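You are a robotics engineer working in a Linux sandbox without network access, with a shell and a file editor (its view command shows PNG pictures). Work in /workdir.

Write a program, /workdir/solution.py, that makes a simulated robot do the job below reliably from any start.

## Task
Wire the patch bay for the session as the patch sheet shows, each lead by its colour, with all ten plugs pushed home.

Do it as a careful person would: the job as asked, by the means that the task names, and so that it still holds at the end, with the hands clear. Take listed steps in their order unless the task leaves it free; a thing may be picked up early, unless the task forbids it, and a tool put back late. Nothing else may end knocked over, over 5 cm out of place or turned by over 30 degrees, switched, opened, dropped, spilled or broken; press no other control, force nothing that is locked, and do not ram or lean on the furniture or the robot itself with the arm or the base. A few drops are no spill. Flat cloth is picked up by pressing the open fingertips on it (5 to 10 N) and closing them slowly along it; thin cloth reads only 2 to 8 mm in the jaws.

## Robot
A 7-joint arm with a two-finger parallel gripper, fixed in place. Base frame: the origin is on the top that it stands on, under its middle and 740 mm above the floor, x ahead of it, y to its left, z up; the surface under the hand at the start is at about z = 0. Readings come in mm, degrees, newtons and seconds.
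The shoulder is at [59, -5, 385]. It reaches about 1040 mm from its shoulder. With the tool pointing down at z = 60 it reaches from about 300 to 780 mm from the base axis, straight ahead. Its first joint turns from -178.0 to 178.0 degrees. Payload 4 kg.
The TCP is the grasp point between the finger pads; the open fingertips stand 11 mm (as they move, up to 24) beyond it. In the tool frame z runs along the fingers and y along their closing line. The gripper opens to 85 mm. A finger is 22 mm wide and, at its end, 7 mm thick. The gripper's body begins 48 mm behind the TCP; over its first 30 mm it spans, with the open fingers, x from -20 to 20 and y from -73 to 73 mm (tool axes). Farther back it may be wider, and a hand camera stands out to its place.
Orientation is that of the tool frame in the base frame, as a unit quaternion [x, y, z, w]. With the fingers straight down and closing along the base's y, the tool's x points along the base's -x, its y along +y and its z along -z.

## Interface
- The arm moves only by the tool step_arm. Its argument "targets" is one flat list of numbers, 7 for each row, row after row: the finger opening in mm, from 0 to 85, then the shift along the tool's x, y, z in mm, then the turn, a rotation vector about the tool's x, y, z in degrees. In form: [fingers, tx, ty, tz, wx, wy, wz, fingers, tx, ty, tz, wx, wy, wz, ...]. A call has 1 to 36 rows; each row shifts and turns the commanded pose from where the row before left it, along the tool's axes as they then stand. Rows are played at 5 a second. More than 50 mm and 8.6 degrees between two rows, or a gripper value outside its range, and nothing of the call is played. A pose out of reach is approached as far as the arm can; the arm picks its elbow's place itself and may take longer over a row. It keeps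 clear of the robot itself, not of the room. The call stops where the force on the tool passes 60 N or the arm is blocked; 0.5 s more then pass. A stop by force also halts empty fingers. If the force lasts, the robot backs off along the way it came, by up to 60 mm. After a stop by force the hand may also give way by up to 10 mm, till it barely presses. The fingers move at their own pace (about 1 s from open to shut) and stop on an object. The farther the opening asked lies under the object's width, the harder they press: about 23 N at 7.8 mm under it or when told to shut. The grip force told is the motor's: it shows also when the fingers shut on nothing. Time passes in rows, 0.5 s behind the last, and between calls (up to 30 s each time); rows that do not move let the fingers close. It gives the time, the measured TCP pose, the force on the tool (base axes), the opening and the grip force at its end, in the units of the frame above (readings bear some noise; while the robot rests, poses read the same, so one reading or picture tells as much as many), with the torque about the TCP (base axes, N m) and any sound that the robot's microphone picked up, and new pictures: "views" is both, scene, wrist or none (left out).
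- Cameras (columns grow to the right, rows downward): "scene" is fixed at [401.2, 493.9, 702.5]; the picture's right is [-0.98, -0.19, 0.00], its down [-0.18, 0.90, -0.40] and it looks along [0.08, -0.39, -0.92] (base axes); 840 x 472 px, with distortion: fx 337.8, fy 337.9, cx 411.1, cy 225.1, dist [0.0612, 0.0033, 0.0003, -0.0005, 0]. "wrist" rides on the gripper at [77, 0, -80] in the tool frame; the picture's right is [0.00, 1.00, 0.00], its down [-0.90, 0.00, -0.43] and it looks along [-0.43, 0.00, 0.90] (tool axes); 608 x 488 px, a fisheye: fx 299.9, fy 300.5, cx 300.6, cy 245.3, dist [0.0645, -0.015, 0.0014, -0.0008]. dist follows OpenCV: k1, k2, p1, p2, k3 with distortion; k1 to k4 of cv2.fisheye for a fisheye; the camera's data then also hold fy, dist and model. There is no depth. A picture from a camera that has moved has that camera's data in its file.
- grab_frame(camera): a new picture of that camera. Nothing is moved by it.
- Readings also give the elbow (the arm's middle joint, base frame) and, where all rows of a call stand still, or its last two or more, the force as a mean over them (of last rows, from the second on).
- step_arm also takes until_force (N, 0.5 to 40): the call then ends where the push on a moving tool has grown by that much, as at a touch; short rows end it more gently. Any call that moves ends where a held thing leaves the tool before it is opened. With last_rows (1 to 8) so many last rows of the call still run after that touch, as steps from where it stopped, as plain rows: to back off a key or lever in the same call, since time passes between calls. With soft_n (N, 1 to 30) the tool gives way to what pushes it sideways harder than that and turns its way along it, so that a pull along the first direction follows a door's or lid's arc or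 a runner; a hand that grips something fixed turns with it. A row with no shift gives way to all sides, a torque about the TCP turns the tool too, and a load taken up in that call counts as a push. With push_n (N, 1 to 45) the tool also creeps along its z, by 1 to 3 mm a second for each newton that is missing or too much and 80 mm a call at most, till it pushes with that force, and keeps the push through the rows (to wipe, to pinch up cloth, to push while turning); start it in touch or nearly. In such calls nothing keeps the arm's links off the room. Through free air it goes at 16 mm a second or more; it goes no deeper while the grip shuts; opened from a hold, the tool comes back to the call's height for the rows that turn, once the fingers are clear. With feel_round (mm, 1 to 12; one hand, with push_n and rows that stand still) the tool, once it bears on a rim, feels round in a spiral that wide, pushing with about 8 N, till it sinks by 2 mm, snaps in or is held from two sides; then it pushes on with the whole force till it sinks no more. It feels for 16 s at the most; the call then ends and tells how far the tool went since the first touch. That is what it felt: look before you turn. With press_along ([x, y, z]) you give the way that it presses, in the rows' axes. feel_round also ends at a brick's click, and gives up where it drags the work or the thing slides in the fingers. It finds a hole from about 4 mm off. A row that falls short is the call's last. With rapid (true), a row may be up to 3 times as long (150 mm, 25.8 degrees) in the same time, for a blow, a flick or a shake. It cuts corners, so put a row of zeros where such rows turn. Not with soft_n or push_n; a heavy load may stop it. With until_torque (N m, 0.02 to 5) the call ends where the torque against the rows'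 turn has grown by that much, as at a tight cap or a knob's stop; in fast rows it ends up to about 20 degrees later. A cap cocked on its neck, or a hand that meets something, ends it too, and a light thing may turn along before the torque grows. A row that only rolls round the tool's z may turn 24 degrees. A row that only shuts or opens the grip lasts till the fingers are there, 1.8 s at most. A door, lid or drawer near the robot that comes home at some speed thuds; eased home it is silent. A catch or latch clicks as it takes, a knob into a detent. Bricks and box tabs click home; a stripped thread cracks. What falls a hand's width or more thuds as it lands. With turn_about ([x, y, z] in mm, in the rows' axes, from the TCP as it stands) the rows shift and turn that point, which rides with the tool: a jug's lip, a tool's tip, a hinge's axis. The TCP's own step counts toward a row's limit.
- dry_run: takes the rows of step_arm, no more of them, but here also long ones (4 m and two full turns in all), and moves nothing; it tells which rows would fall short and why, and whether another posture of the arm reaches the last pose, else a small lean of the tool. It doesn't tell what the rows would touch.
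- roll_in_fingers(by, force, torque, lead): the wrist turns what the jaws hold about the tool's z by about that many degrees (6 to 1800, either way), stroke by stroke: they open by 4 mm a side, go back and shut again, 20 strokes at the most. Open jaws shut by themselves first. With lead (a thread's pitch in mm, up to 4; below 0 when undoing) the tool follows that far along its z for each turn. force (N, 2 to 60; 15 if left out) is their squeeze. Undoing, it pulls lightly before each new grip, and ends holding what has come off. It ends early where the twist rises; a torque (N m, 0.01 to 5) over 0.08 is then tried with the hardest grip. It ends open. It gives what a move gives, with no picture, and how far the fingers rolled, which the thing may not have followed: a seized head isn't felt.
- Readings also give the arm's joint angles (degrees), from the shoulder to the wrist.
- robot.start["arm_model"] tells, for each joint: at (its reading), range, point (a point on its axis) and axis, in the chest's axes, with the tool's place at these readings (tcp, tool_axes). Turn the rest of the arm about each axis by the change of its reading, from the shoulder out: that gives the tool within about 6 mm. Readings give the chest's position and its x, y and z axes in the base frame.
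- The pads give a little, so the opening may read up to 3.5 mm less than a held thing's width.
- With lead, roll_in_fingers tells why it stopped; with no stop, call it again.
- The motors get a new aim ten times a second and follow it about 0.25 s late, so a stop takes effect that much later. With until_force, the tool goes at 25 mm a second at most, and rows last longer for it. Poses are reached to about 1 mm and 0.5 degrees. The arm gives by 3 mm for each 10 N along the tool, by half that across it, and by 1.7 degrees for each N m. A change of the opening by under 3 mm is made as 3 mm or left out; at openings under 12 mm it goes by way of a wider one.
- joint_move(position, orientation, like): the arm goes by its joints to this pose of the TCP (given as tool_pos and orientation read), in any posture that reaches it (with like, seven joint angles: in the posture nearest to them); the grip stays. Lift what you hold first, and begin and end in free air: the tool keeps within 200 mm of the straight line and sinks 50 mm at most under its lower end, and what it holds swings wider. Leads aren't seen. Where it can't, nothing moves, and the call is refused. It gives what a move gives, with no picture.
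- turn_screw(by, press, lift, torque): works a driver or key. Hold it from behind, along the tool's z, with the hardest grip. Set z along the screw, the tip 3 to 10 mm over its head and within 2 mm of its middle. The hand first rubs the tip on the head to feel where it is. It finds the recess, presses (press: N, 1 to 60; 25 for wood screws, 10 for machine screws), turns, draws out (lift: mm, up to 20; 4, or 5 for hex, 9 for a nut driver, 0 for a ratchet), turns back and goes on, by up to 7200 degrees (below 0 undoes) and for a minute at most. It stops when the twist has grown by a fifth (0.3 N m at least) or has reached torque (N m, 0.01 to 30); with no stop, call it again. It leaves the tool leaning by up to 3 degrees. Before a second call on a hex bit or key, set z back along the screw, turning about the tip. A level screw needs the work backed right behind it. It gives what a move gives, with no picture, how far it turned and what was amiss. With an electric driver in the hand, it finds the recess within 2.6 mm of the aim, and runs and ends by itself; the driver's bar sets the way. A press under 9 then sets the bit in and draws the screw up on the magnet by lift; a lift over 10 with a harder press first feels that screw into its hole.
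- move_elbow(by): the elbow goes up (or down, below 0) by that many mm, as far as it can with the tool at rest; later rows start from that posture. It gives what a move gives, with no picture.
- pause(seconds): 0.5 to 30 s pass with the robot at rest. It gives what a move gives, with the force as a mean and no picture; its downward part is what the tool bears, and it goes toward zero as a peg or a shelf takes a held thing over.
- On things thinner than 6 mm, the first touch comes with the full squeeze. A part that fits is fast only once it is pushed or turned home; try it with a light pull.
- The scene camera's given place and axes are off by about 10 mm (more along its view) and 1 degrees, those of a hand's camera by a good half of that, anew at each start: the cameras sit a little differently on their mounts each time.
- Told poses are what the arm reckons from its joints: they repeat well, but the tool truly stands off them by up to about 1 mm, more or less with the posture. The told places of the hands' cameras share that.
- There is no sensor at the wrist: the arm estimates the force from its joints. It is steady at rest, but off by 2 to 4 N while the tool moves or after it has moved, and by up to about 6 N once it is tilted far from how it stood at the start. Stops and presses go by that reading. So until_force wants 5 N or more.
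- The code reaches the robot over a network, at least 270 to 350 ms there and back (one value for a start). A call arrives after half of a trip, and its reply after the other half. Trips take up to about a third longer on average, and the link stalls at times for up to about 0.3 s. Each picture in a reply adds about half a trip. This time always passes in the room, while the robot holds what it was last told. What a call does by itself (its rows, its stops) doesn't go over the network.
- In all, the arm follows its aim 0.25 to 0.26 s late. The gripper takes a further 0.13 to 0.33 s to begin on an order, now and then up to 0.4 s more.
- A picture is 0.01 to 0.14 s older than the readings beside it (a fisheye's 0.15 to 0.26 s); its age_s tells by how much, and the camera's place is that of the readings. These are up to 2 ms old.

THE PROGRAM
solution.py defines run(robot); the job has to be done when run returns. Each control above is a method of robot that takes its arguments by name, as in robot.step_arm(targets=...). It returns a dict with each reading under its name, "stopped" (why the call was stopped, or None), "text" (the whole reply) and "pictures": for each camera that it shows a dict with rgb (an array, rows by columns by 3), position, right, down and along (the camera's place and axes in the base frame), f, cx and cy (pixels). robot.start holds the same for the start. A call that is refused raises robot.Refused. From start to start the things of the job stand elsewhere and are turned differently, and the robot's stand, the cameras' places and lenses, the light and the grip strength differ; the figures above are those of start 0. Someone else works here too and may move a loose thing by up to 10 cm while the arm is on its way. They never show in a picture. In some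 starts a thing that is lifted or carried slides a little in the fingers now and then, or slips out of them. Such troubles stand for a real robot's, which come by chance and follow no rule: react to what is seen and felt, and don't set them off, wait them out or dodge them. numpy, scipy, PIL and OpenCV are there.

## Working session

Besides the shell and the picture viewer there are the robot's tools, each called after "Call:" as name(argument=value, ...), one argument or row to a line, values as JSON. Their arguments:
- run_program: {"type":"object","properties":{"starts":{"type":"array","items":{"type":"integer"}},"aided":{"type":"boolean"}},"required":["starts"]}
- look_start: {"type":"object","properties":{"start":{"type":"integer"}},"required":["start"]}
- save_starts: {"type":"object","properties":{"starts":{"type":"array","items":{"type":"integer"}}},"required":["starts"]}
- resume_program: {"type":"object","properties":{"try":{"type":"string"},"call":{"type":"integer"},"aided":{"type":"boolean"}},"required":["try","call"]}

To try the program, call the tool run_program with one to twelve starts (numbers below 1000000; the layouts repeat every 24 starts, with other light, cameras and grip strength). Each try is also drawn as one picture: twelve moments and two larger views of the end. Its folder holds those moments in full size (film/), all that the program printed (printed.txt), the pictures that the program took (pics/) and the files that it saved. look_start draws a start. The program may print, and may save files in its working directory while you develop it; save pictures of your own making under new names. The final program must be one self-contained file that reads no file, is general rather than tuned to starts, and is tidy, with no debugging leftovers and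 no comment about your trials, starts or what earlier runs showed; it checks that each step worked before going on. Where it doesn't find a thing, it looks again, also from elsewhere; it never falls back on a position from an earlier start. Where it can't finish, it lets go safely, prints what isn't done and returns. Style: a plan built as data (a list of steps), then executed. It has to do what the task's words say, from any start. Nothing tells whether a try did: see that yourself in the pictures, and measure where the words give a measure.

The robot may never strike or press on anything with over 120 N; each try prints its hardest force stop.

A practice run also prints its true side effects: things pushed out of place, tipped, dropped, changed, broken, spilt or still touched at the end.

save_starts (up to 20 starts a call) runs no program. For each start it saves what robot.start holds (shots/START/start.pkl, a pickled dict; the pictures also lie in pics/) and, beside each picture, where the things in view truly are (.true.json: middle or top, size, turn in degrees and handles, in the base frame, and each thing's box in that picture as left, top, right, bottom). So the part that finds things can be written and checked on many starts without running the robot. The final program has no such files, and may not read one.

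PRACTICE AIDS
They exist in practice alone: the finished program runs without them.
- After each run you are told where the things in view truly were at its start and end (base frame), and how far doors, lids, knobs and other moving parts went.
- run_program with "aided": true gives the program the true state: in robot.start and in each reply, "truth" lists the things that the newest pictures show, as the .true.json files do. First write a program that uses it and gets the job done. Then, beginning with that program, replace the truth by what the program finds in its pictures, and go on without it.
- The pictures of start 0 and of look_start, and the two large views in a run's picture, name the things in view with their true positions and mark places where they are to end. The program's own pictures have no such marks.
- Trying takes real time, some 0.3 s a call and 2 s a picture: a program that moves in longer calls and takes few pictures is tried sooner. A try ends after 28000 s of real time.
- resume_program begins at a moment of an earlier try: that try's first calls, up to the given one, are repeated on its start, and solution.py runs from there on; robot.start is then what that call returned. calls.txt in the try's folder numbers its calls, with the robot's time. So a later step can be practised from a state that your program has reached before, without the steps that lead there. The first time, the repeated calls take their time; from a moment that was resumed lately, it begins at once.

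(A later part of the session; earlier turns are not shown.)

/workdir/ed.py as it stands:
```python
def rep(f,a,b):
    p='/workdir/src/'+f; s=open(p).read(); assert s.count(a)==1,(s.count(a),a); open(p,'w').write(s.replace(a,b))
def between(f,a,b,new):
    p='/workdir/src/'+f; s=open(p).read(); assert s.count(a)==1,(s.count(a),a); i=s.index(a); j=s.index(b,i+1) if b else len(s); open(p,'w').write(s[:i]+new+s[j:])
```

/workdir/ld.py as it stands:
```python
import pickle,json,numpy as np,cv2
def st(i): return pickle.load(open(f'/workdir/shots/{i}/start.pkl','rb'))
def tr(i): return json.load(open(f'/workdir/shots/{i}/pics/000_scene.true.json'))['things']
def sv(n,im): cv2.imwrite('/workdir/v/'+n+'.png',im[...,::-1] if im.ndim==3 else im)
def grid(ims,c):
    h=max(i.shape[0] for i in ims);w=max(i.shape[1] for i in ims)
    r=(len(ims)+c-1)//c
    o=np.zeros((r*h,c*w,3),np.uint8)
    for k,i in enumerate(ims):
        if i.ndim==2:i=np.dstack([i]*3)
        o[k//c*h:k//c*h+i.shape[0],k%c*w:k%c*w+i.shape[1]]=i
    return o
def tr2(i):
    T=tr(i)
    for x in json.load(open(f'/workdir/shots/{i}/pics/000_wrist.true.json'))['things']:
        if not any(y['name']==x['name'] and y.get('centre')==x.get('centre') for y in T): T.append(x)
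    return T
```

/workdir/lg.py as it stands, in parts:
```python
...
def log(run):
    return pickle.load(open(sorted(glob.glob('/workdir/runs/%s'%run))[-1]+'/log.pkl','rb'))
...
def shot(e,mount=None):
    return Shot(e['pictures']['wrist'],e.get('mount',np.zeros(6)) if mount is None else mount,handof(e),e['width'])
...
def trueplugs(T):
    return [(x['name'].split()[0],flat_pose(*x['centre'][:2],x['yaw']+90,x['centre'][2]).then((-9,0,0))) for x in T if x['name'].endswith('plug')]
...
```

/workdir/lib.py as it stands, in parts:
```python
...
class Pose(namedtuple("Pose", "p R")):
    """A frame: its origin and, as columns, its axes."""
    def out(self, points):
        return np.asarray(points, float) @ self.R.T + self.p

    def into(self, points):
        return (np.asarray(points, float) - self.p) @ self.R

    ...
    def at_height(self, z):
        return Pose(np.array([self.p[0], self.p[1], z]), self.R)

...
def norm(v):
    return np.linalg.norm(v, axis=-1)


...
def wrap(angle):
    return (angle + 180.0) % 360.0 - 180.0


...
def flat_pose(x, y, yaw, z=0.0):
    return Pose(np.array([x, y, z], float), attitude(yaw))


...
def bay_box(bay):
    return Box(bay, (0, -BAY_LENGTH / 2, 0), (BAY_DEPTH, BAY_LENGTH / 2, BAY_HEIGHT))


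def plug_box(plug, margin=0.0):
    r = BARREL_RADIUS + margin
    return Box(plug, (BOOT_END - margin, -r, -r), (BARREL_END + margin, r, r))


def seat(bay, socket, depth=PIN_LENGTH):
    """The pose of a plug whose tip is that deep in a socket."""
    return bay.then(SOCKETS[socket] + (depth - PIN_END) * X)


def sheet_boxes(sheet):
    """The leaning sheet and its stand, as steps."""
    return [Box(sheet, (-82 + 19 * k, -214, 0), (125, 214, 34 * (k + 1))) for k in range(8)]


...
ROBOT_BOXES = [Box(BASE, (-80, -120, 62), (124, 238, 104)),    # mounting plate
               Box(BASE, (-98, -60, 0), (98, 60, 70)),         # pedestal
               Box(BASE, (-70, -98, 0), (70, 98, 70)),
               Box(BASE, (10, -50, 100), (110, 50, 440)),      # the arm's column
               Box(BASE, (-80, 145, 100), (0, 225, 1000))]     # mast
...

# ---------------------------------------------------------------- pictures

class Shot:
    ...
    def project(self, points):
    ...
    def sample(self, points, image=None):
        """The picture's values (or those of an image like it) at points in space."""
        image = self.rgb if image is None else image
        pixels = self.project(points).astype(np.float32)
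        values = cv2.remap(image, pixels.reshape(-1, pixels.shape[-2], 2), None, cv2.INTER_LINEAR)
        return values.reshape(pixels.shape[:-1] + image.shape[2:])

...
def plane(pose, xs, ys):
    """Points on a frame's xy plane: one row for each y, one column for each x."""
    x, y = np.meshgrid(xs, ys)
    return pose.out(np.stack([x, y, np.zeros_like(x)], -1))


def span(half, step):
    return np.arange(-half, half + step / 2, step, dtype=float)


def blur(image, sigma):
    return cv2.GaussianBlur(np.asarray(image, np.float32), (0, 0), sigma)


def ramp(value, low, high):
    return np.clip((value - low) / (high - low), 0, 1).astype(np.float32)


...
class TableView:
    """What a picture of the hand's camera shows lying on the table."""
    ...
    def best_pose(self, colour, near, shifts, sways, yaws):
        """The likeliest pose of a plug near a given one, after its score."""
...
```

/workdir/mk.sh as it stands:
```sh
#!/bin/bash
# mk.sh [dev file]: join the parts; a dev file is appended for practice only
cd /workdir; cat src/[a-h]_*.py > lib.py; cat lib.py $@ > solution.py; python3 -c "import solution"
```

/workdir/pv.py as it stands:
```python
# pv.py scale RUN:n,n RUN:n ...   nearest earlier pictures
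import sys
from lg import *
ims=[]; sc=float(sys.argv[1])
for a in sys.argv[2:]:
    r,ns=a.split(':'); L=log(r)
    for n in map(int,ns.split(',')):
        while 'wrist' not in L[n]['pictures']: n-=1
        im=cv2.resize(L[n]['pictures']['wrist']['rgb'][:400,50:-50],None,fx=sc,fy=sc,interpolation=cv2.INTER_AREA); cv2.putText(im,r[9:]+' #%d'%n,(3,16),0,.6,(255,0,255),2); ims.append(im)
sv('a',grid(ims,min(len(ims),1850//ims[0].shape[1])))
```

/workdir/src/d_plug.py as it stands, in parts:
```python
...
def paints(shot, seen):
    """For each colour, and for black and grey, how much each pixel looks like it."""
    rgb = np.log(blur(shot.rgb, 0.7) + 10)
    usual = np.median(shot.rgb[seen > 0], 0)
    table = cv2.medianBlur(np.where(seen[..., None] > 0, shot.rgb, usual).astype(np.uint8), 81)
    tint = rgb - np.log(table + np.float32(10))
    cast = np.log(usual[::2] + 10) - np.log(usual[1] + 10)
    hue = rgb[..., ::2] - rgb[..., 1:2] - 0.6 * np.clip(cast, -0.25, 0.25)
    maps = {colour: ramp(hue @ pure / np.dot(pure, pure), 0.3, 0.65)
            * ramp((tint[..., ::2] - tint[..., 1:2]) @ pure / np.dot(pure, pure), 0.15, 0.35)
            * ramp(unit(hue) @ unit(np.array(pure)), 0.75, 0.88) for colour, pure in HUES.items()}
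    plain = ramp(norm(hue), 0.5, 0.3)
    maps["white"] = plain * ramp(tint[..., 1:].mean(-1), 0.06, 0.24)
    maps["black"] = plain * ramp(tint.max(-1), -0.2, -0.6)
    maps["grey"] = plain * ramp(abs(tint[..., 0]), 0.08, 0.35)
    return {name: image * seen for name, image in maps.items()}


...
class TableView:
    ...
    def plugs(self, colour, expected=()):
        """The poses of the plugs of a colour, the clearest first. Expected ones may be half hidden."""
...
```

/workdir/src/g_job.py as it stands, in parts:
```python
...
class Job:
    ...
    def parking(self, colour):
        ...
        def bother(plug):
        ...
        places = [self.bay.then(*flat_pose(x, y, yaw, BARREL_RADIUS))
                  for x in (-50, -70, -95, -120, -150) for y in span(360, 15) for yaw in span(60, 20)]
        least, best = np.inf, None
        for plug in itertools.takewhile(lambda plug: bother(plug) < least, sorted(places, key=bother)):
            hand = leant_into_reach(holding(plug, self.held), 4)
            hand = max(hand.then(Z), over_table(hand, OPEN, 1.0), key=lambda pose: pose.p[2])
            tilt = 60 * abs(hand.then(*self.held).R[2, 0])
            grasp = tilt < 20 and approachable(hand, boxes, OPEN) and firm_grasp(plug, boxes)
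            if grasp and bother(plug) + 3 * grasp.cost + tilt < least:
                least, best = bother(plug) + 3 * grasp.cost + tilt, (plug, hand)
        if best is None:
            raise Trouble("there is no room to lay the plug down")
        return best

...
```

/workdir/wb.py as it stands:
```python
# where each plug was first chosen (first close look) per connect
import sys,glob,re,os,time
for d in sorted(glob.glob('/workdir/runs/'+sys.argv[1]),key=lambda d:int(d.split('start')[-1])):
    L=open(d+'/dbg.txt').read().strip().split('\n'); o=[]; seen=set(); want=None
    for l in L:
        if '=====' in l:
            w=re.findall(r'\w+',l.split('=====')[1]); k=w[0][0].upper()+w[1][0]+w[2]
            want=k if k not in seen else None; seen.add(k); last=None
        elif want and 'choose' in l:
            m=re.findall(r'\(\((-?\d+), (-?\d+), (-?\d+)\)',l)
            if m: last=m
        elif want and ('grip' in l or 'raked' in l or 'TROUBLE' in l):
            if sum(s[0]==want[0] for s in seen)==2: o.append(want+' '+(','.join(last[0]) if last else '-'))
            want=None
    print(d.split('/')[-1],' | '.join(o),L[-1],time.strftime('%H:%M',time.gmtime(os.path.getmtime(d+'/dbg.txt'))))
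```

```bash
cd /workdir && python3 - <<'E'
from ed import *
rep('g_job.py','''            if grasp and bother(plug) + 3 * grasp.cost + tilt < least:
                least, best = bother(plug) + 3 * grasp.cost + tilt, (plug, hand)
''','''            cost = bother(plug) + tilt + 0.15 * grasp.cost ** 2 if grasp else np.inf
            if cost < least:
                least, best = cost, (plug, hand)
''')
E
./mk.sh src/x_log.py; python3 t15.py | grep -o '^[0-9]* \|> [^|]*' | tr '\n' ' '
```

```text
0  > -50,254,20 c18 w2  1  2  3  > -50,-330,0 c0 w2  4  > -95,240,20 c18 w2  5  > -50,270,40 c23 w2  6  > -150,209,0 c13 wNone  7  > -119,179,0 c13 wNone  > -119,209,0 c22 w3  8  > -70,255,0 c22 w3  > -50,-360,20 c0 w2 12.2 9  > -49,-345,20 c0 w2  10  > -70,-180,60 c0 w3  11  > -50,270,19 c22 w2  12  13  > -70,255,0 c27 w3  14  > -70,240,0 c13 w2  15  16  > -49,270,40 c18 w2  17  > -95,240,20 c22 w2  18  19  20  21  > -49,269,20 c18 w2  22  > -50,255,-20 c13 w2  23  > -120,180,0 c13 wNone  > -94,239,20 c22 w3  
```

Call:
run_program(
  starts=[0,3,5,6,7,8,11,13,14,17,22,23],
  aided=true,
)

```text
start 0: the program ran to its end; ended at 789 s after 224 calls; force stops 0; side effects: none; picture: runs/016_start0/film.png
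truly, at the start (base frame, mm): red patch lead middle [849.0, 168.0, 3.0]; red plug middle [812.0, 49.0, 7.0], turned 153.0 degrees; red plug middle [775.0, 68.0, 7.0], turned 153.0 degrees; yellow patch lead middle [255.0, 387.0, 3.0]; yellow plug middle [304.0, 272.0, 7.0], turned -166.0 degrees; yellow plug middle [263.0, 262.0, 7.0], turned -166.0 degrees; blue patch lead middle [209.0, 173.0, 3.0]; blue plug middle [179.0, 52.0, 7.0], turned 156.0 degrees; blue plug middle [141.0, 69.0, 7.0], turned 156.0 degrees; green patch lead middle [892.0, 296.0, 4.0]; green plug middle [906.0, 172.0, 7.0], turned 177.0 degrees; green plug middle [867.0, 174.0, 8.0], turned 178.0 degrees; white patch lead middle [83.0, 395.0, 3.0]; white plug middle [127.0, 279.0, 7.0], turned -169.0 degrees; white plug middle [86.0, 271.0, 7.0], turned -169.0 degrees; patch bay middle [537.0, 167.0, 46.0], turned 172.0 degrees
truly, at the end (base frame, mm): red patch lead middle [655.0, 329.0, 37.0]; red plug middle [698.0, 215.0, 71.0], turned 173.0 degrees; red plug middle [616.0, 227.0, 32.0], turned 172.0 degrees; yellow patch lead middle [609.0, 328.0, 25.0]; yellow plug middle [533.0, 239.0, 71.0], turned 172.0 degrees; yellow plug middle [671.0, 219.0, 32.0], turned 173.0 degrees; blue patch lead middle [460.0, 360.0, 28.0]; blue plug middle [394.0, 258.0, 32.0], turned 172.0 degrees; blue plug middle [477.0, 247.0, 71.0], turned 172.0 degrees; green patch lead middle [612.0, 324.0, 37.0]; green plug middle [643.0, 224.0, 71.0], turned 172.0 degrees; green plug middle [560.0, 235.0, 32.0], turned 171.0 degrees; white patch lead middle [448.0, 373.0, 42.0]; white plug middle [449.0, 250.0, 32.0], turned 172.0 degrees; white plug middle [422.0, 254.0, 71.0], turned 172.0 degrees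; patch bay middle [537.0, 167.0, 46.0], turned 172.0 degrees
10 of 10 plugs are home.

start 3: the program ran to its end; ended at 933 s after 265 calls; force stops 0; side effects: none; picture: runs/016_start3/film.png
truly, at the start (base frame, mm): red patch lead middle [785.0, 278.0, 3.0]; red plug middle [806.0, 155.0, 7.0], turned -180.0 degrees; red plug middle [764.0, 155.0, 7.0], turned -180.0 degrees; yellow patch lead middle [270.0, 268.0, 3.0]; yellow plug middle [294.0, 145.0, 7.0], turned -179.0 degrees; yellow plug middle [252.0, 144.0, 7.0], turned -179.0 degrees; blue patch lead middle [147.0, 191.0, 3.0]; blue plug middle [175.0, 69.0, 7.0], turned -177.0 degrees; blue plug middle [133.0, 67.0, 7.0], turned -177.0 degrees; green patch lead middle [890.0, 216.0, 3.0]; green plug middle [911.0, 93.0, 7.0], turned -180.0 degrees; green plug middle [869.0, 93.0, 7.0], turned -180.0 degrees; white patch lead middle [86.0, 378.0, 3.0]; white plug middle [112.0, 257.0, 7.0], turned -179.0 degrees; white plug middle [72.0, 254.0, 7.0], turned -177.0 degrees; patch sheet middle [552.0, -111.0, 133.0], turned -177.0 degrees
truly, at the end (base frame, mm): red patch lead middle [627.0, 253.0, 31.0]; red plug middle [694.0, 165.0, 71.0], turned 167.0 degrees; red plug middle [613.0, 184.0, 32.0], turned 169.0 degrees; yellow patch lead middle [615.0, 268.0, 25.0]; yellow plug middle [667.0, 170.0, 32.0], turned 166.0 degrees; yellow plug middle [531.0, 204.0, 71.0], turned 166.0 degrees; blue patch lead middle [471.0, 331.0, 28.0]; blue plug middle [395.0, 236.0, 32.0], turned 166.0 degrees; blue plug middle [477.0, 217.0, 71.0], turned 167.0 degrees; green patch lead middle [632.0, 295.0, 36.0]; green plug middle [559.0, 197.0, 32.0], turned 166.0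 degrees; green plug middle [640.0, 177.0, 71.0], turned 166.0 degrees; white patch lead middle [459.0, 345.0, 40.0]; white plug middle [449.0, 223.0, 32.0], turned 167.0 degrees; white plug middle [422.0, 230.0, 71.0], turned 167.0 degrees; patch bay middle [528.0, 132.0, 46.0], turned 166.0 degrees
10 of 10 plugs are home.

start 5: the program ran to its end; ended at 780 s after 204 calls; force stops 0; side effects: none; picture: runs/016_start5/film.png
truly, at the start (base frame, mm): red patch lead middle [761.0, -349.0, 5.0]; yellow patch lead middle [512.0, 85.0, 4.0]; yellow plug middle [426.0, -7.0, 7.0], turned 128.0 degrees; yellow plug middle [402.0, 26.0, 7.0], turned 127.0 degrees; blue patch lead middle [381.0, 24.0, 3.0]; blue plug middle [300.0, -72.0, 7.0], turned 130.0 degrees; blue plug middle [273.0, -39.0, 7.0], turned 130.0 degrees; green patch lead middle [763.0, -384.0, 5.0]; green plug middle [767.0, -508.0, 7.0], turned 169.0 degrees; green plug middle [725.0, -504.0, 7.0], turned 172.0 degrees; white patch lead middle [259.0, 179.0, 3.0]; white plug middle [223.0, 60.0, 7.0], turned 154.0 degrees; white plug middle [185.0, 78.0, 7.0], turned 154.0 degrees
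truly, at the end (base frame, mm): red patch lead middle [740.0, -209.0, 33.0]; red plug middle [674.0, -306.0, 71.0], turned -51.0 degrees; red plug middle [622.0, -241.0, 32.0], turned -52.0 degrees; yellow patch lead middle [692.0, -163.0, 32.0]; yellow plug middle [570.0, -175.0, 71.0], turned 128.0 degrees; yellow plug middle [657.0, -284.0, 32.0], turned 129.0 degrees; blue patch lead middle [601.0, -37.0, 28.0]; blue plug middle [483.0, -65.0, 32.0], turned 128.0 degrees; blue plug middle [535.0, -131.0, 71.0], turned 129.0 degrees; green patch lead middle [703.0, -162.0, 33.0]; green plug middle [587.0, -197.0, 32.0], turned 128.0 degrees; green plug middle [639.0, -262.0, 71.0], turned 129.0 degrees; white patch lead middle [599.0, -18.0, 40.0]; white plug middle [517.0, -109.0, 32.0], turned 129.0 degrees; white plug middle [500.0, -87.0, 71.0], turned 129.0 degrees; patch bay middle [524.0, -229.0, 46.0], turned 128.0 degrees
10 of 10 plugs are home.

start 6: the program ran to its end; ended at 782 s after 211 calls; force stops 0; side effects: none; picture: runs/016_start6/film.png
truly, at the start (base frame, mm): red patch lead middle [814.0, -305.0, 3.0]; red plug middle [733.0, -400.0, 7.0], turned 130.0 degrees; yellow patch lead middle [418.0, 16.0, 3.0]; yellow plug middle [337.0, -79.0, 7.0], turned 130.0 degrees; yellow plug middle [310.0, -47.0, 7.0], turned 130.0 degrees; blue patch lead middle [360.0, 65.0, 3.0]; blue plug middle [276.0, -28.0, 7.0], turned 128.0 degrees; blue plug middle [250.0, 5.0, 7.0], turned 128.0 degrees; green patch lead middle [771.0, -406.0, 3.0]; green plug middle [735.0, -513.0, 7.0], turned 169.0 degrees; green plug middle [694.0, -505.0, 7.0], turned 169.0 degrees; white patch lead middle [358.0, 167.0, 3.0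]; white plug middle [259.0, 91.0, 7.0], turned 118.0 degrees; white plug middle [239.0, 128.0, 7.0], turned 118.0 degrees; patch sheet middle [313.0, -399.0, 133.0], turned 134.0 degrees; patch bay middle [522.0, -235.0, 46.0], turned 148.0 degrees
truly, at the end (base frame, mm): red patch lead middle [683.0, -145.0, 36.0]; red plug middle [689.0, -259.0, 71.0], turned 148.0 degrees; red plug middle [619.0, -214.0, 32.0], turned 147.0 degrees; yellow patch lead middle [653.0, -129.0, 24.0]; yellow plug middle [666.0, -244.0, 32.0], turned 148.0 degrees; yellow plug middle [548.0, -169.0, 71.0], turned 147.0 degrees; blue patch lead middle [531.0, -28.0, 29.0]; blue plug middle [430.0, -94.0, 32.0], turned 147.0 degrees; blue plug middle [500.0, -139.0, 71.0], turned 148.0 degrees; green patch lead middle [675.0, -117.0, 34.0]; green plug middle [571.0, -184.0, 32.0], turned 147.0 degrees; green plug middle [642.0, -229.0, 71.0], turned 148.0 degrees; white patch lead middle [524.0, -10.0, 41.0]; white plug middle [477.0, -123.0, 32.0], turned 148.0 degrees; white plug middle [453.0, -109.0, 71.0], turned 148.0 degrees; patch bay middle [522.0, -235.0, 46.0], turned 148.0 degrees
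10 of 10 plugs are home.

start 7: the program ran to its end; ended at 762 s after 200 calls; force stops 0; side effects: none; picture: runs/016_start7/film.png
truly, at the start (base frame, mm): red patch lead middle [794.0, -319.0, 3.0]; red plug middle [722.0, -422.0, 7.0], turned 135.0 degrees; red plug middle [692.0, -392.0, 7.0], turned 135.0 degrees; yellow patch lead middle [345.0, -14.0, 5.0]; yellow plug middle [259.0, -104.0, 7.0], turned 125.0 degrees; yellow plug middle [235.0, -70.0, 7.0], turned 125.0 degrees; blue patch lead middle [399.0, 80.0, 3.0]; blue plug middle [315.0, -12.0, 7.0], turned 128.0 degrees; blue plug middle [289.0, 22.0, 7.0], turned 128.0 degrees; green patch lead middle [799.0, -443.0, 3.0]; green plug middle [737.0, -552.0, 7.0], turned 141.0 degrees; green plug middle [705.0, -525.0, 7.0], turned 141.0 degrees; white patch lead middle [348.0, 173.0, 3.0]; white plug middle [255.0, 90.0, 7.0], turned 122.0 degrees; white plug middle [233.0, 125.0, 7.0], turned 122.0 degrees; patch sheet middle [417.0, -481.0, 133.0], turned 136.0 degrees
truly, at the end (base frame, mm): red patch lead middle [739.0, -156.0, 29.0]; red plug middle [635.0, -218.0, 32.0], turned 144.0 degrees; red plug middle [703.0, -267.0, 71.0], turned 144.0 degrees; yellow patch lead middle [670.0, -130.0, 22.0]; yellow plug middle [567.0, -168.0, 71.0], turned 144.0 degrees; yellow plug middle [680.0, -250.0, 32.0], turned 145.0 degrees; blue patch lead middle [560.0, -28.0, 28.0]; blue plug middle [454.0, -86.0, 32.0], turned 144.0 degrees; blue plug middle [522.0, -135.0, 71.0], turned 144.0 degrees; green patch lead middle [692.0, -122.0, 29.0]; green plug middle [590.0, -185.0, 32.0], turned 144.0 degrees; green plug middle [658.0, -234.0, 71.0], turned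 144.0 degrees; white patch lead middle [556.0, -11.0, 40.0]; white plug middle [499.0, -119.0, 32.0], turned 144.0 degrees; white plug middle [476.0, -103.0, 71.0], turned 144.0 degrees; patch bay middle [537.0, -233.0, 46.0], turned 144.0 degrees
10 of 10 plugs are home.

start 8: the program ran to its end; ended at 729 s after 204 calls; force stops 0; side effects: none; picture: runs/016_start8/film.png
truly, at the start (base frame, mm): red patch lead middle [793.0, -333.0, 3.0]; red plug middle [714.0, -430.0, 7.0], turned 131.0 degrees; red plug middle [687.0, -399.0, 7.0], turned 131.0 degrees; yellow patch lead middle [480.0, 43.0, 3.0]; yellow plug middle [384.0, -38.0, 7.0], turned 121.0 degrees; yellow plug middle [363.0, -2.0, 7.0], turned 121.0 degrees; blue patch lead middle [317.0, -5.0, 3.0]; blue plug middle [291.0, -129.0, 7.0], turned 150.0 degrees; blue plug middle [255.0, -108.0, 7.0], turned 150.0 degrees; green patch lead middle [831.0, -496.0, 3.0]; green plug middle [740.0, -582.0, 7.0], turned 124.0 degrees; green plug middle [717.0, -547.0, 7.0], turned 124.0 degrees; white patch lead middle [222.0, 87.0, 3.0]; white plug middle [198.0, -35.0, 7.0], turned 159.0 degrees; white plug middle [158.0, -20.0, 7.0], turned 159.0 degrees
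truly, at the end (base frame, mm): red patch lead middle [704.0, -197.0, 33.0]; red plug middle [608.0, -251.0, 32.0], turned -44.0 degrees; red plug middle [668.0, -308.0, 71.0], turned -43.0 degrees; yellow patch lead middle [662.0, -164.0, 26.0]; yellow plug middle [547.0, -193.0, 71.0], turned 136.0 degrees; yellow plug middle [648.0, -289.0, 32.0], turned 137.0 degrees; blue patch lead middle [555.0, -54.0, 27.0]; blue plug middle [506.0, -154.0, 71.0], turned 136.0 degrees; blue plug middle [445.0, -96.0, 32.0], turned 136.0 degrees; green patch lead middle [675.0, -161.0, 32.0]; green plug middle [567.0, -212.0, 32.0], turned 136.0 degrees; green plug middle [628.0, -270.0, 71.0], turned 137.0 degrees; white patch lead middle [551.0, -31.0, 38.0]; white plug middle [486.0, -135.0, 32.0], turned 137.0 degrees; white plug middle [465.0, -115.0, 71.0], turned 137.0 degrees; patch bay middle [508.0, -253.0, 46.0], turned 136.0 degrees
10 of 10 plugs are home.

start 11: the program ran to its end; ended at 676 s after 189 calls; force stops 0; side effects: none; picture: runs/016_start11/film.png
truly, at the start (base frame, mm): red patch lead middle [770.0, -139.0, 3.0]; red plug middle [770.0, -264.0, 7.0], turned 170.0 degrees; red plug middle [729.0, -257.0, 7.0], turned 170.0 degrees; yellow patch lead middle [461.0, 59.0, 3.0]; yellow plug middle [387.0, -43.0, 7.0], turned 134.0 degrees; yellow plug middle [358.0, -13.0, 7.0], turned 134.0 degrees; blue patch lead middle [307.0, 14.0, 3.0]; blue plug middle [202.0, -54.0, 7.0], turned 113.0 degrees; blue plug middle [185.0, -16.0, 7.0], turned 113.0 degrees; green patch lead middle [859.0, -441.0, 3.0]; green plug middle [783.0, -540.0, 7.0], turned 133.0 degrees; green plug middle [755.0, -510.0, 7.0],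 turned 133.0 degrees; white patch lead middle [323.0, 240.0, 3.0]; white plug middle [286.0, 121.0, 7.0], turned 153.0 degrees; white plug middle [248.0, 140.0, 7.0], turned 153.0 degrees; patch bay middle [512.0, -229.0, 46.0], turned 129.0 degrees
truly, at the end (base frame, mm): red patch lead middle [727.0, -207.0, 29.0]; red plug middle [610.0, -239.0, 32.0], turned 129.0 degrees; red plug middle [663.0, -304.0, 71.0], turned 129.0 degrees; yellow patch lead middle [679.0, -159.0, 31.0]; yellow plug middle [558.0, -174.0, 71.0], turned 129.0 degrees; yellow plug middle [646.0, -282.0, 32.0], turned 129.0 degrees; blue patch lead middle [588.0, -36.0, 28.0]; blue plug middle [470.0, -65.0, 32.0], turned 128.0 degrees; blue plug middle [522.0, -130.0, 71.0], turned 129.0 degrees; green patch lead middle [690.0, -161.0, 32.0]; green plug middle [575.0, -196.0, 32.0], turned 129.0 degrees; green plug middle [628.0, -261.0, 71.0], turned 129.0 degrees; white patch lead middle [587.0, -18.0, 41.0]; white plug middle [505.0, -108.0, 32.0], turned 129.0 degrees; white plug middle [487.0, -87.0, 71.0], turned 129.0 degrees; patch bay middle [512.0, -229.0, 46.0], turned 129.0 degrees
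10 of 10 plugs are home.

start 13: the program ran to its end; ended at 1666 s after 429 calls; force stops 0; side effects: none; picture: runs/016_start13/film.png
truly, at the start (base frame, mm): red patch lead middle [698.0, -372.0, 3.0]; red plug middle [640.0, -477.0, 7.0], turned 151.0 degrees; red plug middle [604.0, -456.0, 7.0], turned 151.0 degrees; yellow patch lead middle [443.0, 79.0, 3.0]; yellow plug middle [383.0, -31.0, 7.0], turned 142.0 degrees; yellow plug middle [350.0, -5.0, 7.0], turned 142.0 degrees; blue patch lead middle [422.0, 159.0, 3.0]; blue plug middle [355.0, 54.0, 7.0], turned 138.0 degrees; blue plug middle [324.0, 82.0, 7.0], turned 138.0 degrees; green patch lead middle [842.0, -440.0, 3.0]; green plug middle [760.0, -534.0, 7.0], turned 129.0 degrees; green plug middle [733.0, -501.0, 7.0], turned 129.0 degrees; white patch lead middle [269.0, 135.0, 3.0]; white plug middle [195.0, 35.0, 7.0], turned 134.0 degrees; white plug middle [166.0, 65.0, 7.0], turned 134.0 degrees; patch sheet middle [312.0, -288.0, 133.0], turned 144.0 degrees
truly, at the end (base frame, mm): red patch lead middle [755.0, -183.0, 26.0]; red plug middle [646.0, -225.0, 32.0], turned 132.0 degrees; red plug middle [702.0, -286.0, 71.0], turned 133.0 degrees; yellow patch lead middle [708.0, -140.0, 29.0]; yellow plug middle [589.0, -163.0, 71.0], turned 132.0 degrees; yellow plug middle [683.0, -266.0, 32.0], turned 133.0 degrees; blue patch lead middle [609.0, -23.0, 27.0]; blue plug middle [494.0, -60.0, 32.0], turned 132.0 degrees; blue plug middle [551.0, -122.0, 71.0], turned 133.0 degrees; green patch lead middle [720.0, -142.0, 30.0]; green plug middle [608.0, -183.0, 32.0], turned 132.0 degrees; green plug middle [665.0, -245.0, 71.0], turned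 132.0 degrees; white patch lead middle [628.0, 22.0, 18.0]; white plug middle [532.0, -101.0, 32.0], turned 133.0 degrees; white plug middle [520.0, 126.0, 7.0], turned 61.0 degrees; patch bay middle [547.0, -221.0, 46.0], turned 133.0 degrees
Not done: connect white ('out', 5) - no loose white plug was found within reach
9 of 10 plugs are home.

start 14: the program ran to its end; ended at 736 s after 212 calls; force stops 0; side effects: none; picture: runs/016_start14/film.png
truly, at the start (base frame, mm): red patch lead middle [747.0, -368.0, 3.0]; red plug middle [657.0, -455.0, 7.0], turned 125.0 degrees; red plug middle [633.0, -421.0, 7.0], turned 125.0 degrees; yellow patch lead middle [591.0, 9.0, 4.0]; yellow plug middle [480.0, -48.0, 7.0], turned 106.0 degrees; yellow plug middle [465.0, -1.0, 7.0], turned 104.0 degrees; blue patch lead middle [433.0, -12.0, 3.0]; blue plug middle [325.0, -71.0, 7.0], turned 109.0 degrees; blue plug middle [309.0, -32.0, 7.0], turned 111.0 degrees; green patch lead middle [874.0, -393.0, 3.0]; green plug middle [810.0, -500.0, 7.0], turned 139.0 degrees; green plug middle [778.0, -473.0, 7.0], turned 139.0 degrees; white patch lead middle [343.0, 223.0, 3.0]; white plug middle [288.0, 110.0, 7.0], turned 144.0 degrees; white plug middle [254.0, 135.0, 7.0], turned 144.0 degrees; patch sheet middle [327.0, -390.0, 133.0], turned 136.0 degrees
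truly, at the end (base frame, mm): red patch lead middle [691.0, -189.0, 29.0]; red plug middle [656.0, -301.0, 71.0], turned 136.0 degrees; red plug middle [596.0, -242.0, 32.0], turned 135.0 degrees; yellow patch lead middle [654.0, -154.0, 29.0]; yellow plug middle [537.0, -182.0, 71.0], turned 135.0 degrees; yellow plug middle [636.0, -281.0, 32.0], turned 136.0 degrees; blue patch lead middle [553.0, -57.0, 31.0]; blue plug middle [496.0, -143.0, 71.0], turned 134.0 degrees; blue plug middle [437.0, -85.0, 32.0], turned 135.0 degrees; green patch lead middle [666.0, -155.0, 31.0]; green plug middle [556.0, -203.0, 32.0], turned 135.0 degrees; green plug middle [616.0, -261.0, 71.0], turned 135.0 degrees; white patch lead middle [546.0, -22.0, 37.0]; white plug middle [476.0, -124.0, 32.0], turned 136.0 degrees; white plug middle [457.0, -103.0, 71.0], turned 136.0 degrees; patch bay middle [497.0, -242.0, 46.0], turned 135.0 degrees
10 of 10 plugs are home.

start 17: the program ran to its end; ended at 768 s after 218 calls; force stops 0; side effects: none; picture: runs/016_start17/film.png
truly, at the start (base frame, mm): red patch lead middle [705.0, -359.0, 4.0]; red plug middle [624.0, -453.0, 7.0], turned 149.0 degrees; yellow patch lead middle [471.0, 105.0, 3.0]; yellow plug middle [420.0, -9.0, 7.0], turned 146.0 degrees; yellow plug middle [385.0, 15.0, 7.0], turned 146.0 degrees; blue patch lead middle [338.0, 7.0, 3.0]; blue plug middle [247.0, -80.0, 7.0], turned 108.0 degrees; blue plug middle [235.0, -40.0, 7.0], turned 108.0 degrees; green patch lead middle [914.0, -310.0, 3.0]; green plug middle [838.0, -408.0, 7.0], turned 133.0 degrees; green plug middle [810.0, -377.0, 7.0], turned 133.0 degrees; white patch lead middle [271.0, 177.0, 3.0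]; white plug middle [210.0, 68.0, 7.0], turned 141.0 degrees; white plug middle [178.0, 95.0, 7.0], turned 141.0 degrees; patch bay middle [534.0, -213.0, 46.0], turned 128.0 degrees
truly, at the end (base frame, mm): red patch lead middle [711.0, -244.0, 42.0]; red plug middle [685.0, -291.0, 71.0], turned 128.0 degrees; red plug middle [632.0, -225.0, 32.0], turned -51.0 degrees; yellow patch lead middle [701.0, -146.0, 28.0]; yellow plug middle [581.0, -159.0, 71.0], turned 128.0 degrees; yellow plug middle [667.0, -269.0, 32.0], turned 129.0 degrees; blue patch lead middle [615.0, -27.0, 34.0]; blue plug middle [494.0, -49.0, 32.0], turned 128.0 degrees; blue plug middle [546.0, -115.0, 71.0], turned 128.0 degrees; green patch lead middle [712.0, -147.0, 30.0]; green plug middle [598.0, -181.0, 32.0], turned 128.0 degrees; green plug middle [650.0, -247.0, 71.0], turned 128.0 degrees; white patch lead middle [612.0, -4.0, 39.0]; white plug middle [528.0, -93.0, 32.0], turned 128.0 degrees; white plug middle [511.0, -71.0, 71.0], turned 129.0 degrees; patch bay middle [534.0, -213.0, 46.0], turned 128.0 degrees
10 of 10 plugs are home.

start 22: the program ran to its end; ended at 635 s after 184 calls; force stops 0; side effects: none; picture: runs/016_start22/film.png
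truly, at the start (base frame, mm): red patch lead middle [784.0, 153.0, 3.0]; red plug middle [831.0, 37.0, 7.0], turned -168.0 degrees; red plug middle [790.0, 28.0, 7.0], turned -168.0 degrees; yellow patch lead middle [268.0, 392.0, 5.0]; yellow plug middle [331.0, 281.0, 7.0], turned -158.0 degrees; yellow plug middle [293.0, 272.0, 7.0], turned -158.0 degrees; blue patch lead middle [210.0, 399.0, 5.0]; blue plug middle [220.0, 278.0, 7.0], turned 174.0 degrees; blue plug middle [181.0, 275.0, 7.0], turned 175.0 degrees; green patch lead middle [950.0, 211.0, 3.0]; green plug middle [924.0, 88.0, 7.0], turned 159.0 degrees; green plug middle [885.0, 104.0, 7.0], turned 159.0 degrees; white patch lead middle [12.0, 364.0, 3.0]; white plug middle [101.0, 275.0, 7.0], turned -145.0 degrees; white plug middle [66.0, 251.0, 7.0], turned -145.0 degrees; patch bay middle [520.0, 135.0, 46.0], turned 177.0 degrees
truly, at the end (base frame, mm): red patch lead middle [628.0, 306.0, 31.0]; red plug middle [677.0, 198.0, 71.0], turned 178.0 degrees; red plug middle [593.0, 202.0, 32.0], turned 177.0 degrees; yellow patch lead middle [562.0, 295.0, 29.0]; yellow plug middle [510.0, 206.0, 71.0], turned 177.0 degrees; yellow plug middle [649.0, 199.0, 32.0], turned 178.0 degrees; blue patch lead middle [457.0, 301.0, 34.0]; blue plug middle [370.0, 212.0, 32.0], turned 176.0 degrees; blue plug middle [453.0, 208.0, 71.0], turned 178.0 degrees; green patch lead middle [589.0, 313.0, 34.0]; green plug middle [537.0, 204.0, 32.0], turned 177.0 degrees; green plug middle [621.0, 200.0, 71.0], turned 177.0 degrees; white patch lead middle [414.0, 330.0, 35.0]; white plug middle [426.0, 210.0, 32.0], turned 177.0 degrees; white plug middle [397.0, 211.0, 71.0], turned 177.0 degrees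; patch bay middle [520.0, 135.0, 46.0], turned 177.0 degrees
10 of 10 plugs are home.

start 23: the program ran to its end; ended at 1913 s after 495 calls; force stops 0; side effects: none; picture: runs/016_start23/film.png
truly, at the start (base frame, mm): red patch lead middle [840.0, -294.0, 3.0]; red plug middle [758.0, -388.0, 7.0], turned 129.0 degrees; red plug middle [731.0, -355.0, 7.0], turned 129.0 degrees; yellow patch lead middle [443.0, 41.0, 3.0]; yellow plug middle [366.0, -57.0, 7.0], turned 132.0 degrees; yellow plug middle [338.0, -26.0, 7.0], turned 132.0 degrees; blue patch lead middle [379.0, 104.0, 3.0]; blue plug middle [310.0, -1.0, 7.0], turned 137.0 degrees; blue plug middle [280.0, 28.0, 7.0], turned 137.0 degrees; green patch lead middle [865.0, -387.0, 3.0]; green plug middle [816.0, -502.0, 7.0], turned 148.0 degrees; green plug middle [781.0, -480.0, 7.0], turned 148.0 degrees; white patch lead middle [264.0, 41.0, 3.0]; white plug middle [193.0, -63.0, 7.0], turned 119.0 degrees; white plug middle [173.0, -26.0, 7.0], turned 119.0 degrees; patch bay middle [538.0, -221.0, 46.0], turned 137.0 degrees
truly, at the end (base frame, mm): red patch lead middle [734.0, -164.0, 50.0]; red plug middle [699.0, -274.0, 71.0], turned 138.0 degrees; red plug middle [637.0, -216.0, 32.0], turned -43.0 degrees; yellow patch lead middle [691.0, -138.0, 27.0]; yellow plug middle [678.0, -255.0, 32.0], turned 138.0 degrees; yellow plug middle [575.0, -160.0, 71.0], turned 137.0 degrees; blue patch lead middle [583.0, -17.0, 28.0]; blue plug middle [472.0, -65.0, 32.0], turned 137.0 degrees; blue plug middle [534.0, -122.0, 71.0], turned 138.0 degrees; green patch lead middle [711.0, -140.0, 28.0]; green plug middle [597.0, -178.0, 32.0], turned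 137.0 degrees; green plug middle [657.0, -236.0, 71.0], turned 137.0 degrees; white patch lead middle [552.0, 11.0, 38.0]; white plug middle [514.0, -103.0, 32.0], turned 137.0 degrees; white plug middle [493.0, -84.0, 71.0], turned 138.0 degrees; patch bay middle [538.0, -221.0, 46.0], turned 137.0 degrees
10 of 10 plugs are home.
```

```bash
cd /workdir; cp -r src src_016; python3 sm.py '016*' | sed 's/STOP(stopped in row \([0-9]*\):*)/S\1/g'; python3 wb.py '016*' | cut -c10-
```

```text
016_start0: #40 Go1 s110 s0 | #66 Gi2 s142 S6 S4 S4 !lead is caught S21 | #81 Gi2 s154 S2 S3 S2 !lead is caught S13 | #95 Gi2 s50 s0 |
016_start3: #53 Ri1 s160 s154 S6 S8 S11 !lead is caught | #82 Ri1 s130 S7 s50 !fingers did not close on a | #106 Ri1 s130 s0 | #164 Bi5 s50 s0 | #218 Wo5 !no loose white was found w |
016_start5: #41 Ro0 s154 s0 | #70 Ri1 s0 s0 | #91 Go1 s50 s0 |
016_start6: #38 Ro0 s110 s110 s110 S23 !fingers landed on somethin | #67 Ro0 s0 s0 |
016_start7: #42 Ro0 s110 S25 s0 s0 | #90 Go1 s110 s0 |
016_start8: #37 Ro0 S23 s166 s0 | #79 Go1 s110 s0 | #152 Wi4 s50 s0 |
016_start11: #39 Yo3 s0 s0 | #75 Go1 s110 s0 |
016_start13: #75 Go1 s110 s0 | #100 Gi2 s50 s50 s142 s50 S23 !fingers landed on somethin | #142 Gi2 s148 s50 s154 s0 | #238 Wo5 !no loose white was found w | #259 Wo5 !no loose white was found w | #283 Wo5 !no loose white was found w | #304 Wo5 !no loose white was found w | #334 Wo5 !no loose white was found w | #355 Wo5 !no loose white was found w | #379 Wo5 !no loose white was found w | #403 Wo5 !no loose white was found w |
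016_start14: #67 Go1 s110 S1 !slipped out of fingers | #78 Go1 s110 !fingers did not close on a | #88 Go1 s110 s0 | #143 Bo4 s0 !sits badly in fingers |
016_start17: #56 Ri1 s0 S3 S2 !lead is caught | #81 Go1 s110 s0 | #107 Gi2 s50 s90 s0 |
016_start22: #70 Go1 s50 s0 |
016_start23: #40 Ro0 !no loose red was found wit | #70 Ro0 s90 s110 S22 s0 s90 s0 | #120 Ri1 s90 s130 s0 !sits badly in fingers | #155 Ri1 s130 S4 !no loose red was found wit | #198 Ri1 !no loose red was found wit | #224 Ri1 !no loose red was found wit | #250 Go1 s110 s0 S4 gap 21.9 | #287 Gi2 s142 s90 S22 s50 !fingers did not close on a | #326 Gi2 !fingers landed on somethin | #332 Gi2 s148 s0 S7 s0 s90 s50 s110 !no green could be gripped  |
0 Yi0 -121,-177,-61 | Gi2 -38,137,42 | Ri1 -83,236,76 | Bo4 -105,-291,-50 | Wo5 -150,-262,-68 #224 789s end 69 11:32
3 Yi0 -102,-110,-81 | Ri1 -34,205,46 | Gi2 -133,250,68 | Bo4 -109,-304,-53 | Wo5 41,-474,16 #265 933s end 90 11:35
5 Yi0 -108,-170,-53 | Ri1 -80,85,-76 | Gi2 -121,246,53 | Bo4 -82,-287,-41 | Wo5 -151,-266,-69 #204 779s end 79 11:33
6 Yi0 -97,-109,-79 | Ri1 -82,233,74 | Gi2 -87,268,72 | Bo4 -105,-304,-52 | Wo5 -159,-266,-72 #211 782s end 75 11:31
7 Yi0 -139,-176,-61 | Ri1 -67,256,36 | Gi2 -127,265,66 | Bo4 -103,-300,-49 | Wo5 -160,-262,-73 #200 761s end 71 11:30
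8 Yi0 -113,-185,-59 | Ri1 -73,227,69 | Gi2 -146,256,73 | Bo4 -67,-247,-74 | Wo5 -132,-259,-61 #204 728s end 62 11:30
11 Ro0 -79,151,68 | Yi0 -138,-181,-68 | Gi2 -124,263,63 | Bo4 -102,-297,-50 | Wo5 -142,-266,-66 #189 676s end 55 11:28
13 Yi0 -128,-180,-64 | Ro0 -80,176,81 | Gi2 -142,256,72 | Bo4 -110,-312,-55 | Wo5 141,-468,1 #429 1666s end 219 11:48
14 Yi0 -101,-191,-49 | Ri1 -64,225,64 | Gi2 -126,248,64 | Bo4 -43,-200,-44 | Wo5 -145,-254,-65 #212 736s end 64 11:30
17 Yi0 -125,-187,-64 | Ri1 136,221,13 | Gi2 -125,260,65 | Bo4 -77,-284,-56 | Wo5 -154,-265,-70 #218 767s end 57 11:31
22 Yi0 -48,-185,-39 | Ri1 -51,221,57 | Gi2 -115,246,60 | Bo4 -189,-174,-91 | Wo5 -137,-256,-64 #184 634s end 45 11:28
23 Yi0 -103,-113,-81 | Ri1 -50,216,54 | Gi2 -126,254,66 | Bo4 -41,-233,-7 | Wo5 -118,-270,-78 #495 1913s end 338 11:58
```

```bash
cd /workdir && python3 sm.py 016_start13 232:258 | cut -c1-170; python3 sm.py 016_start3 214:245 | cut -c1-170; python3 pv.py 0.9 016_start13:238,239,240,241 016_start3:218,219,220,221
```

```text
232 push [26.4 -0.2 -0.5] [-11.5 1.7 1.7] 0 []
233 push [30.8 -0.2 -0.2] [-11.4 0.4 4.8] 0 []
234 push [32.4 -0.2 -0.2] [-15.4 1.7 3.2] 0 [snap]
238 gap -0.473651714179865
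238 ===== white (out,5)
238 choose [((141,-468,1),(25,s0/26[0,-25]))]
257 TROUBLE no loose white plug was found within reach
214 push [31.5 -0.1 -0.6] [-11. -0.8 3.8] 0 [snap]
218 gap 0.4999999999999964
218 ===== white (out,5)
218 choose [((41,-474,16),(20,s0/26[0,-20]))]
219 no way to [ 63. 223. 220.]
220 no way to [-44. 249. 220.]
235 TROUBLE no loose white plug was found within reach
237 bay [-1. -0.] -0.2 2
237 ===== white (out,5)
237 choose [((44,-474,17),(20,s0/26[0,-20]))]
238 no way to [ 62. 223. 220.]
239 choose [((-154,-268,-70),(0,s0/26[0,0]))]
240 choose [((-154,-268,-70),(0,s0/26[0,0]))]
242 grip s0/26[0,0] short 0.6 w 13.7 [ 6.2 0. -0.9] [-0. 0. 2.]
244 bay [ 0.5 -0. ] 0.0 1
245 hole [-0. 0.3] roll 0.0
245 slip [-0. 1.]
```

View /workdir/v/a.png

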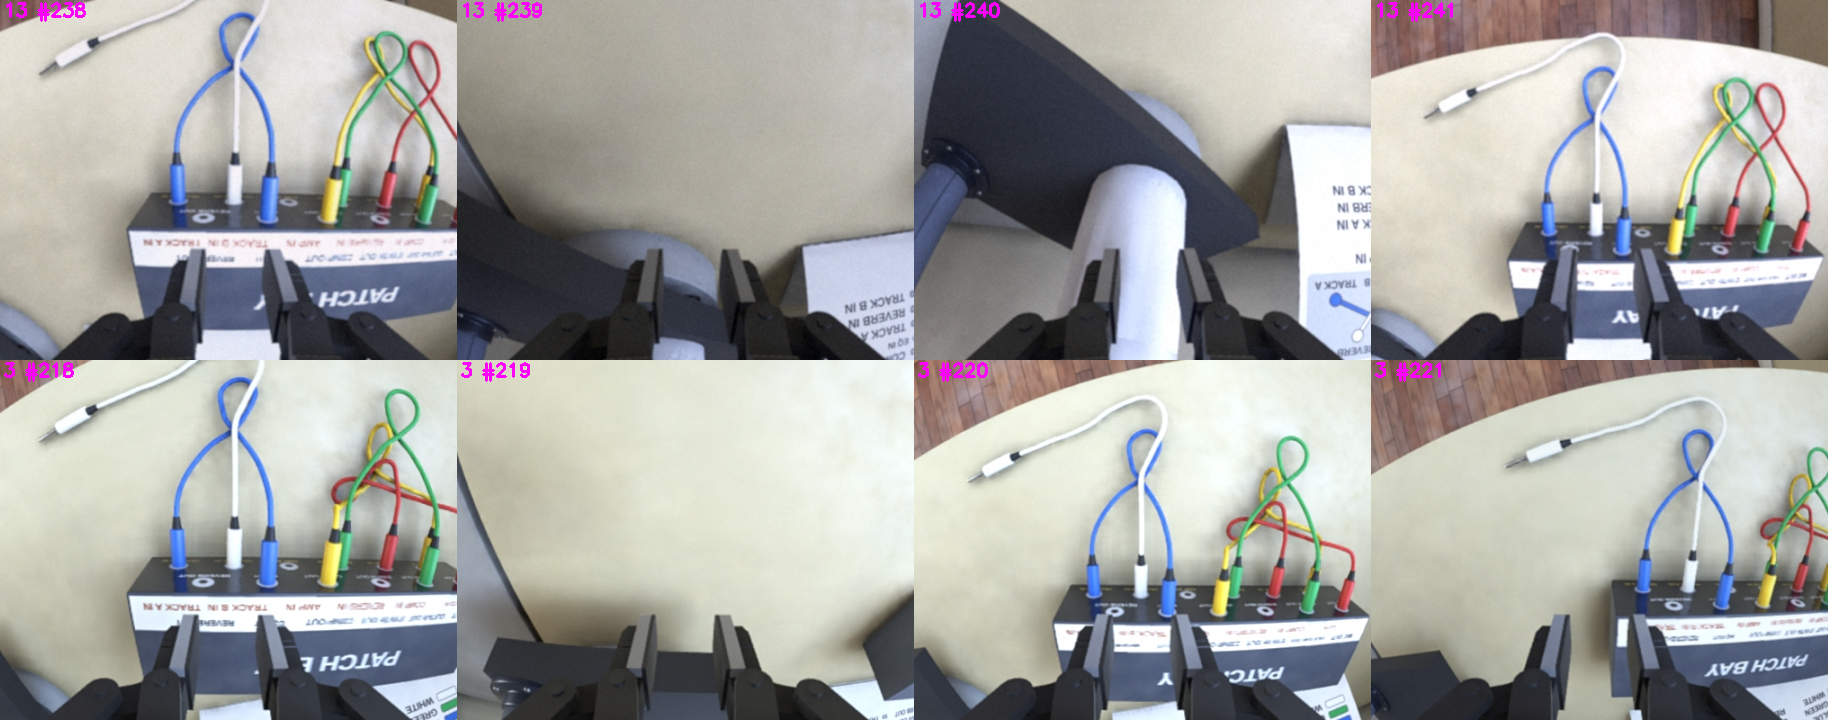

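```bash
cd /workdir && cat > t18.py <<'E'
from lg import *
import sys
def boxes_of(e):
    bay=Pose(*e['bay']); return ROBOT_BOXES+[plug_box(seat(bay,s),1) for s in e['seated']]+[bay_box(bay)]+(sheet_boxes(Pose(*e['sheet'])) if e['sheet'] else [])
if __name__=='__main__':
  ims=[]
  for r,ns in (('016_start13',(238,241)),('016_start3',(220,221))):
    L=log(r)
    for n in ns:
        e=L[n]; sh=shot(e); v=TableView(sh,boxes_of(e))
        for c,p in trueplugs(e['truth']):
            if c=='white' and p.p[2]<15:
                p=p.at_height(7); px=sh.project(p.p).astype(int)
                eye=sh.camera.p; reach=span(min(1.9*eye[2],520),2); g=plane(flat_pose(*eye[:2],0,7),reach,reach); pa=sh.sample(g,v.paint[c]); dog=blur(pa,2.5)-.8*blur(pa,7)
                print(r,n,v.best_pose(c,p,span(3,1),span(2,1),span(6,1.5))[0],dog[norm(g-p.p)<20].max(),sh.rgb[px[1],px[0]],np.median(sh.rgb[px[1]+20:px[1]+30,px[0]:px[0]+10].reshape(-1,3),0))
                x,y=max(px[0]-60,0),max(px[1]-40,0)
                ims+=[cv2.resize(sh.rgb[y:y+80,x:x+120].astype(np.uint8),None,fx=3,fy=3),cv2.resize((v.paint[c][y:y+80,x:x+120]*255).astype(np.uint8),None,fx=3,fy=3)]
  sv('a',grid(ims,4))
E
python3 t18.py
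```

```text
016_start13 238 0.43718332052230835 0.18009242 [240. 235. 238.] [221.  216.5 206. ]
016_start13 241 0.477455198764801 0.22924027 [254. 254. 254.] [229. 226. 212.]
016_start3 220 0.4330734312534332 0.17957002 [253. 254. 254.] [229. 232. 213.]
016_start3 221 0.5862209796905518 0.31512833 [240. 247. 251.] [212. 217. 203.]
```

View /workdir/v/a.png

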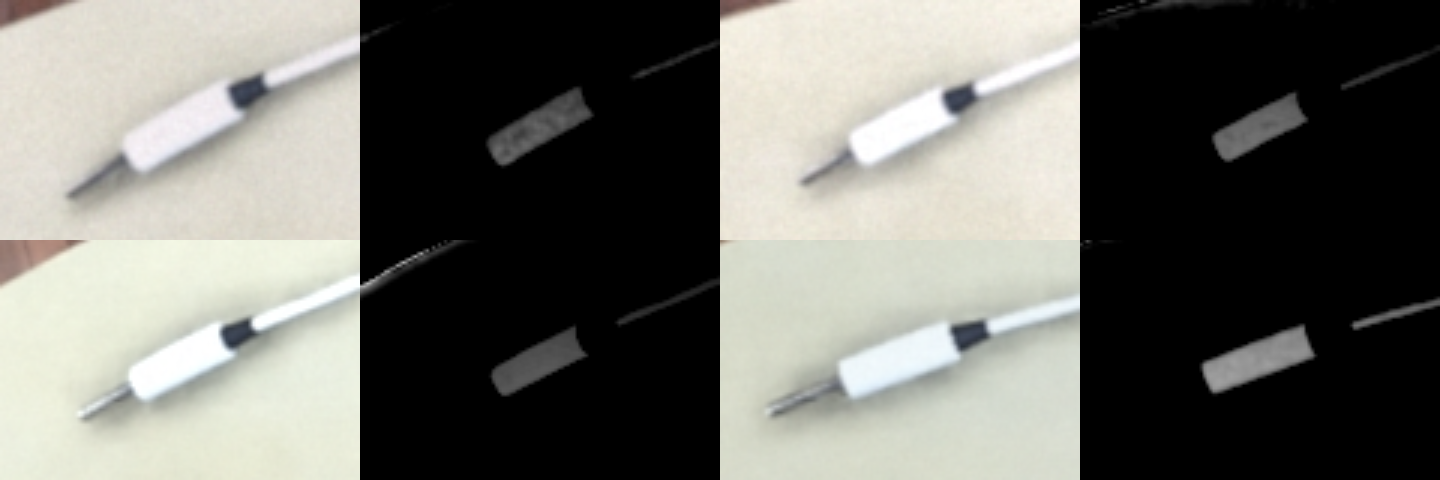

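```bash
cd /workdir && cat > t19.py <<'E'
# white/other detection over logged pictures
from t18 import *
import os
col=sys.argv[1]
if not os.path.exists('v/set.pkl'):
    S=[]
    for d in sorted(glob.glob('runs/01[56]*')+glob.glob('runs/014*[49]')):
        L=log(d[5:]); P=[(n,e) for n,e in enumerate(L) if 'wrist' in e.get('pictures',{}) and e.get('sheet') and e['width']>20 and (e['tag']=='survey' or e['step'] and e['step'][0]=='white')]
        S+=[(d[5:],n,e) for n,e in P[:14]]
    pickle.dump(S,open('v/set.pkl','wb'))
S=pickle.load(open('v/set.pkl','rb'))
def one(a):
    r,n,e=a; sh=shot(e); v=TableView(sh,boxes_of(e)); got=v.plugs(col); T=[p for c,p in trueplugs(e['truth']) if c==col]; o=[]
    for p in T:
        if p.p[2]<10 and sh.sample(p.out(np.outer((-43,0,49),X)),v.seen).min()>.5 and norm((p.p-sh.camera.p)[:2])<1.2*sh.camera.p[2]:
            m=[g for g in got if norm(g.p-p.p)<22]
            o.append(('hit',norm(m[0].p-p.p) if abs(wrap(m[0].yaw-p.yaw))<90 else 0) if m else ('miss',r,n))
    o+=[('false',r,n,tuple(Pose(*e['bay']).into(g.p)[:2].round().astype(int).tolist())) for g in got if all(norm((g.p-p.p)[:2])>22 for p in T)]
    return o
import multiprocessing as mp
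cv2.setNumThreads(1)
R=sum(mp.Pool(2).map(one,S),[])
h=[x[1] for x in R if x[0]=='hit']; print(len(S),len(h),np.percentile(h,(50,95)).round(1)); 
for k in ('miss','false'): q=[x[1:] for x in R if x[0]==k]; print(k,len(q),str(q[:25]).replace('_start','.').replace("'",'').replace(' ',''))
E
time python3 t19.py white
python3 - <<'E'
from ed import *
rep('d_plug.py','''    maps["white"] = plain * ramp(tint[..., 1:].mean(-1), 0.06, 0.24)
''','''    pallor = (tint @ np.float32([0, 0.3, 0.7])) * plain * seen
    palest = cv2.dilate(blur(pallor, 1.5), np.ones((31, 31), np.uint8))
    maps["white"] = ramp(pallor / np.clip(palest, 0.09, 0.3), 0.25, 0.8)
''')
E
./mk.sh src/x_log.py; time python3 t19.py white
```

```text
229 134 [1.1 2.7]
miss 14 [(015.0,12),(015.5,329),(016.0,12),(016.13,238),(016.13,241),(016.13,243),(016.13,245),(016.13,246),(016.3,218),(016.3,220),(016.3,221),(016.3,223),(016.3,224),(016.3,225)]
false 0 []
229 145 [1.2 2.7]
miss 3 [(015.0,12),(016.0,12),(016.13,246)]
false 0 []
real	1m12.799s
user	2m0.172s
sys	0m3.256s

real	2m20.822s
user	4m26.404s
sys	0m3.941s
```

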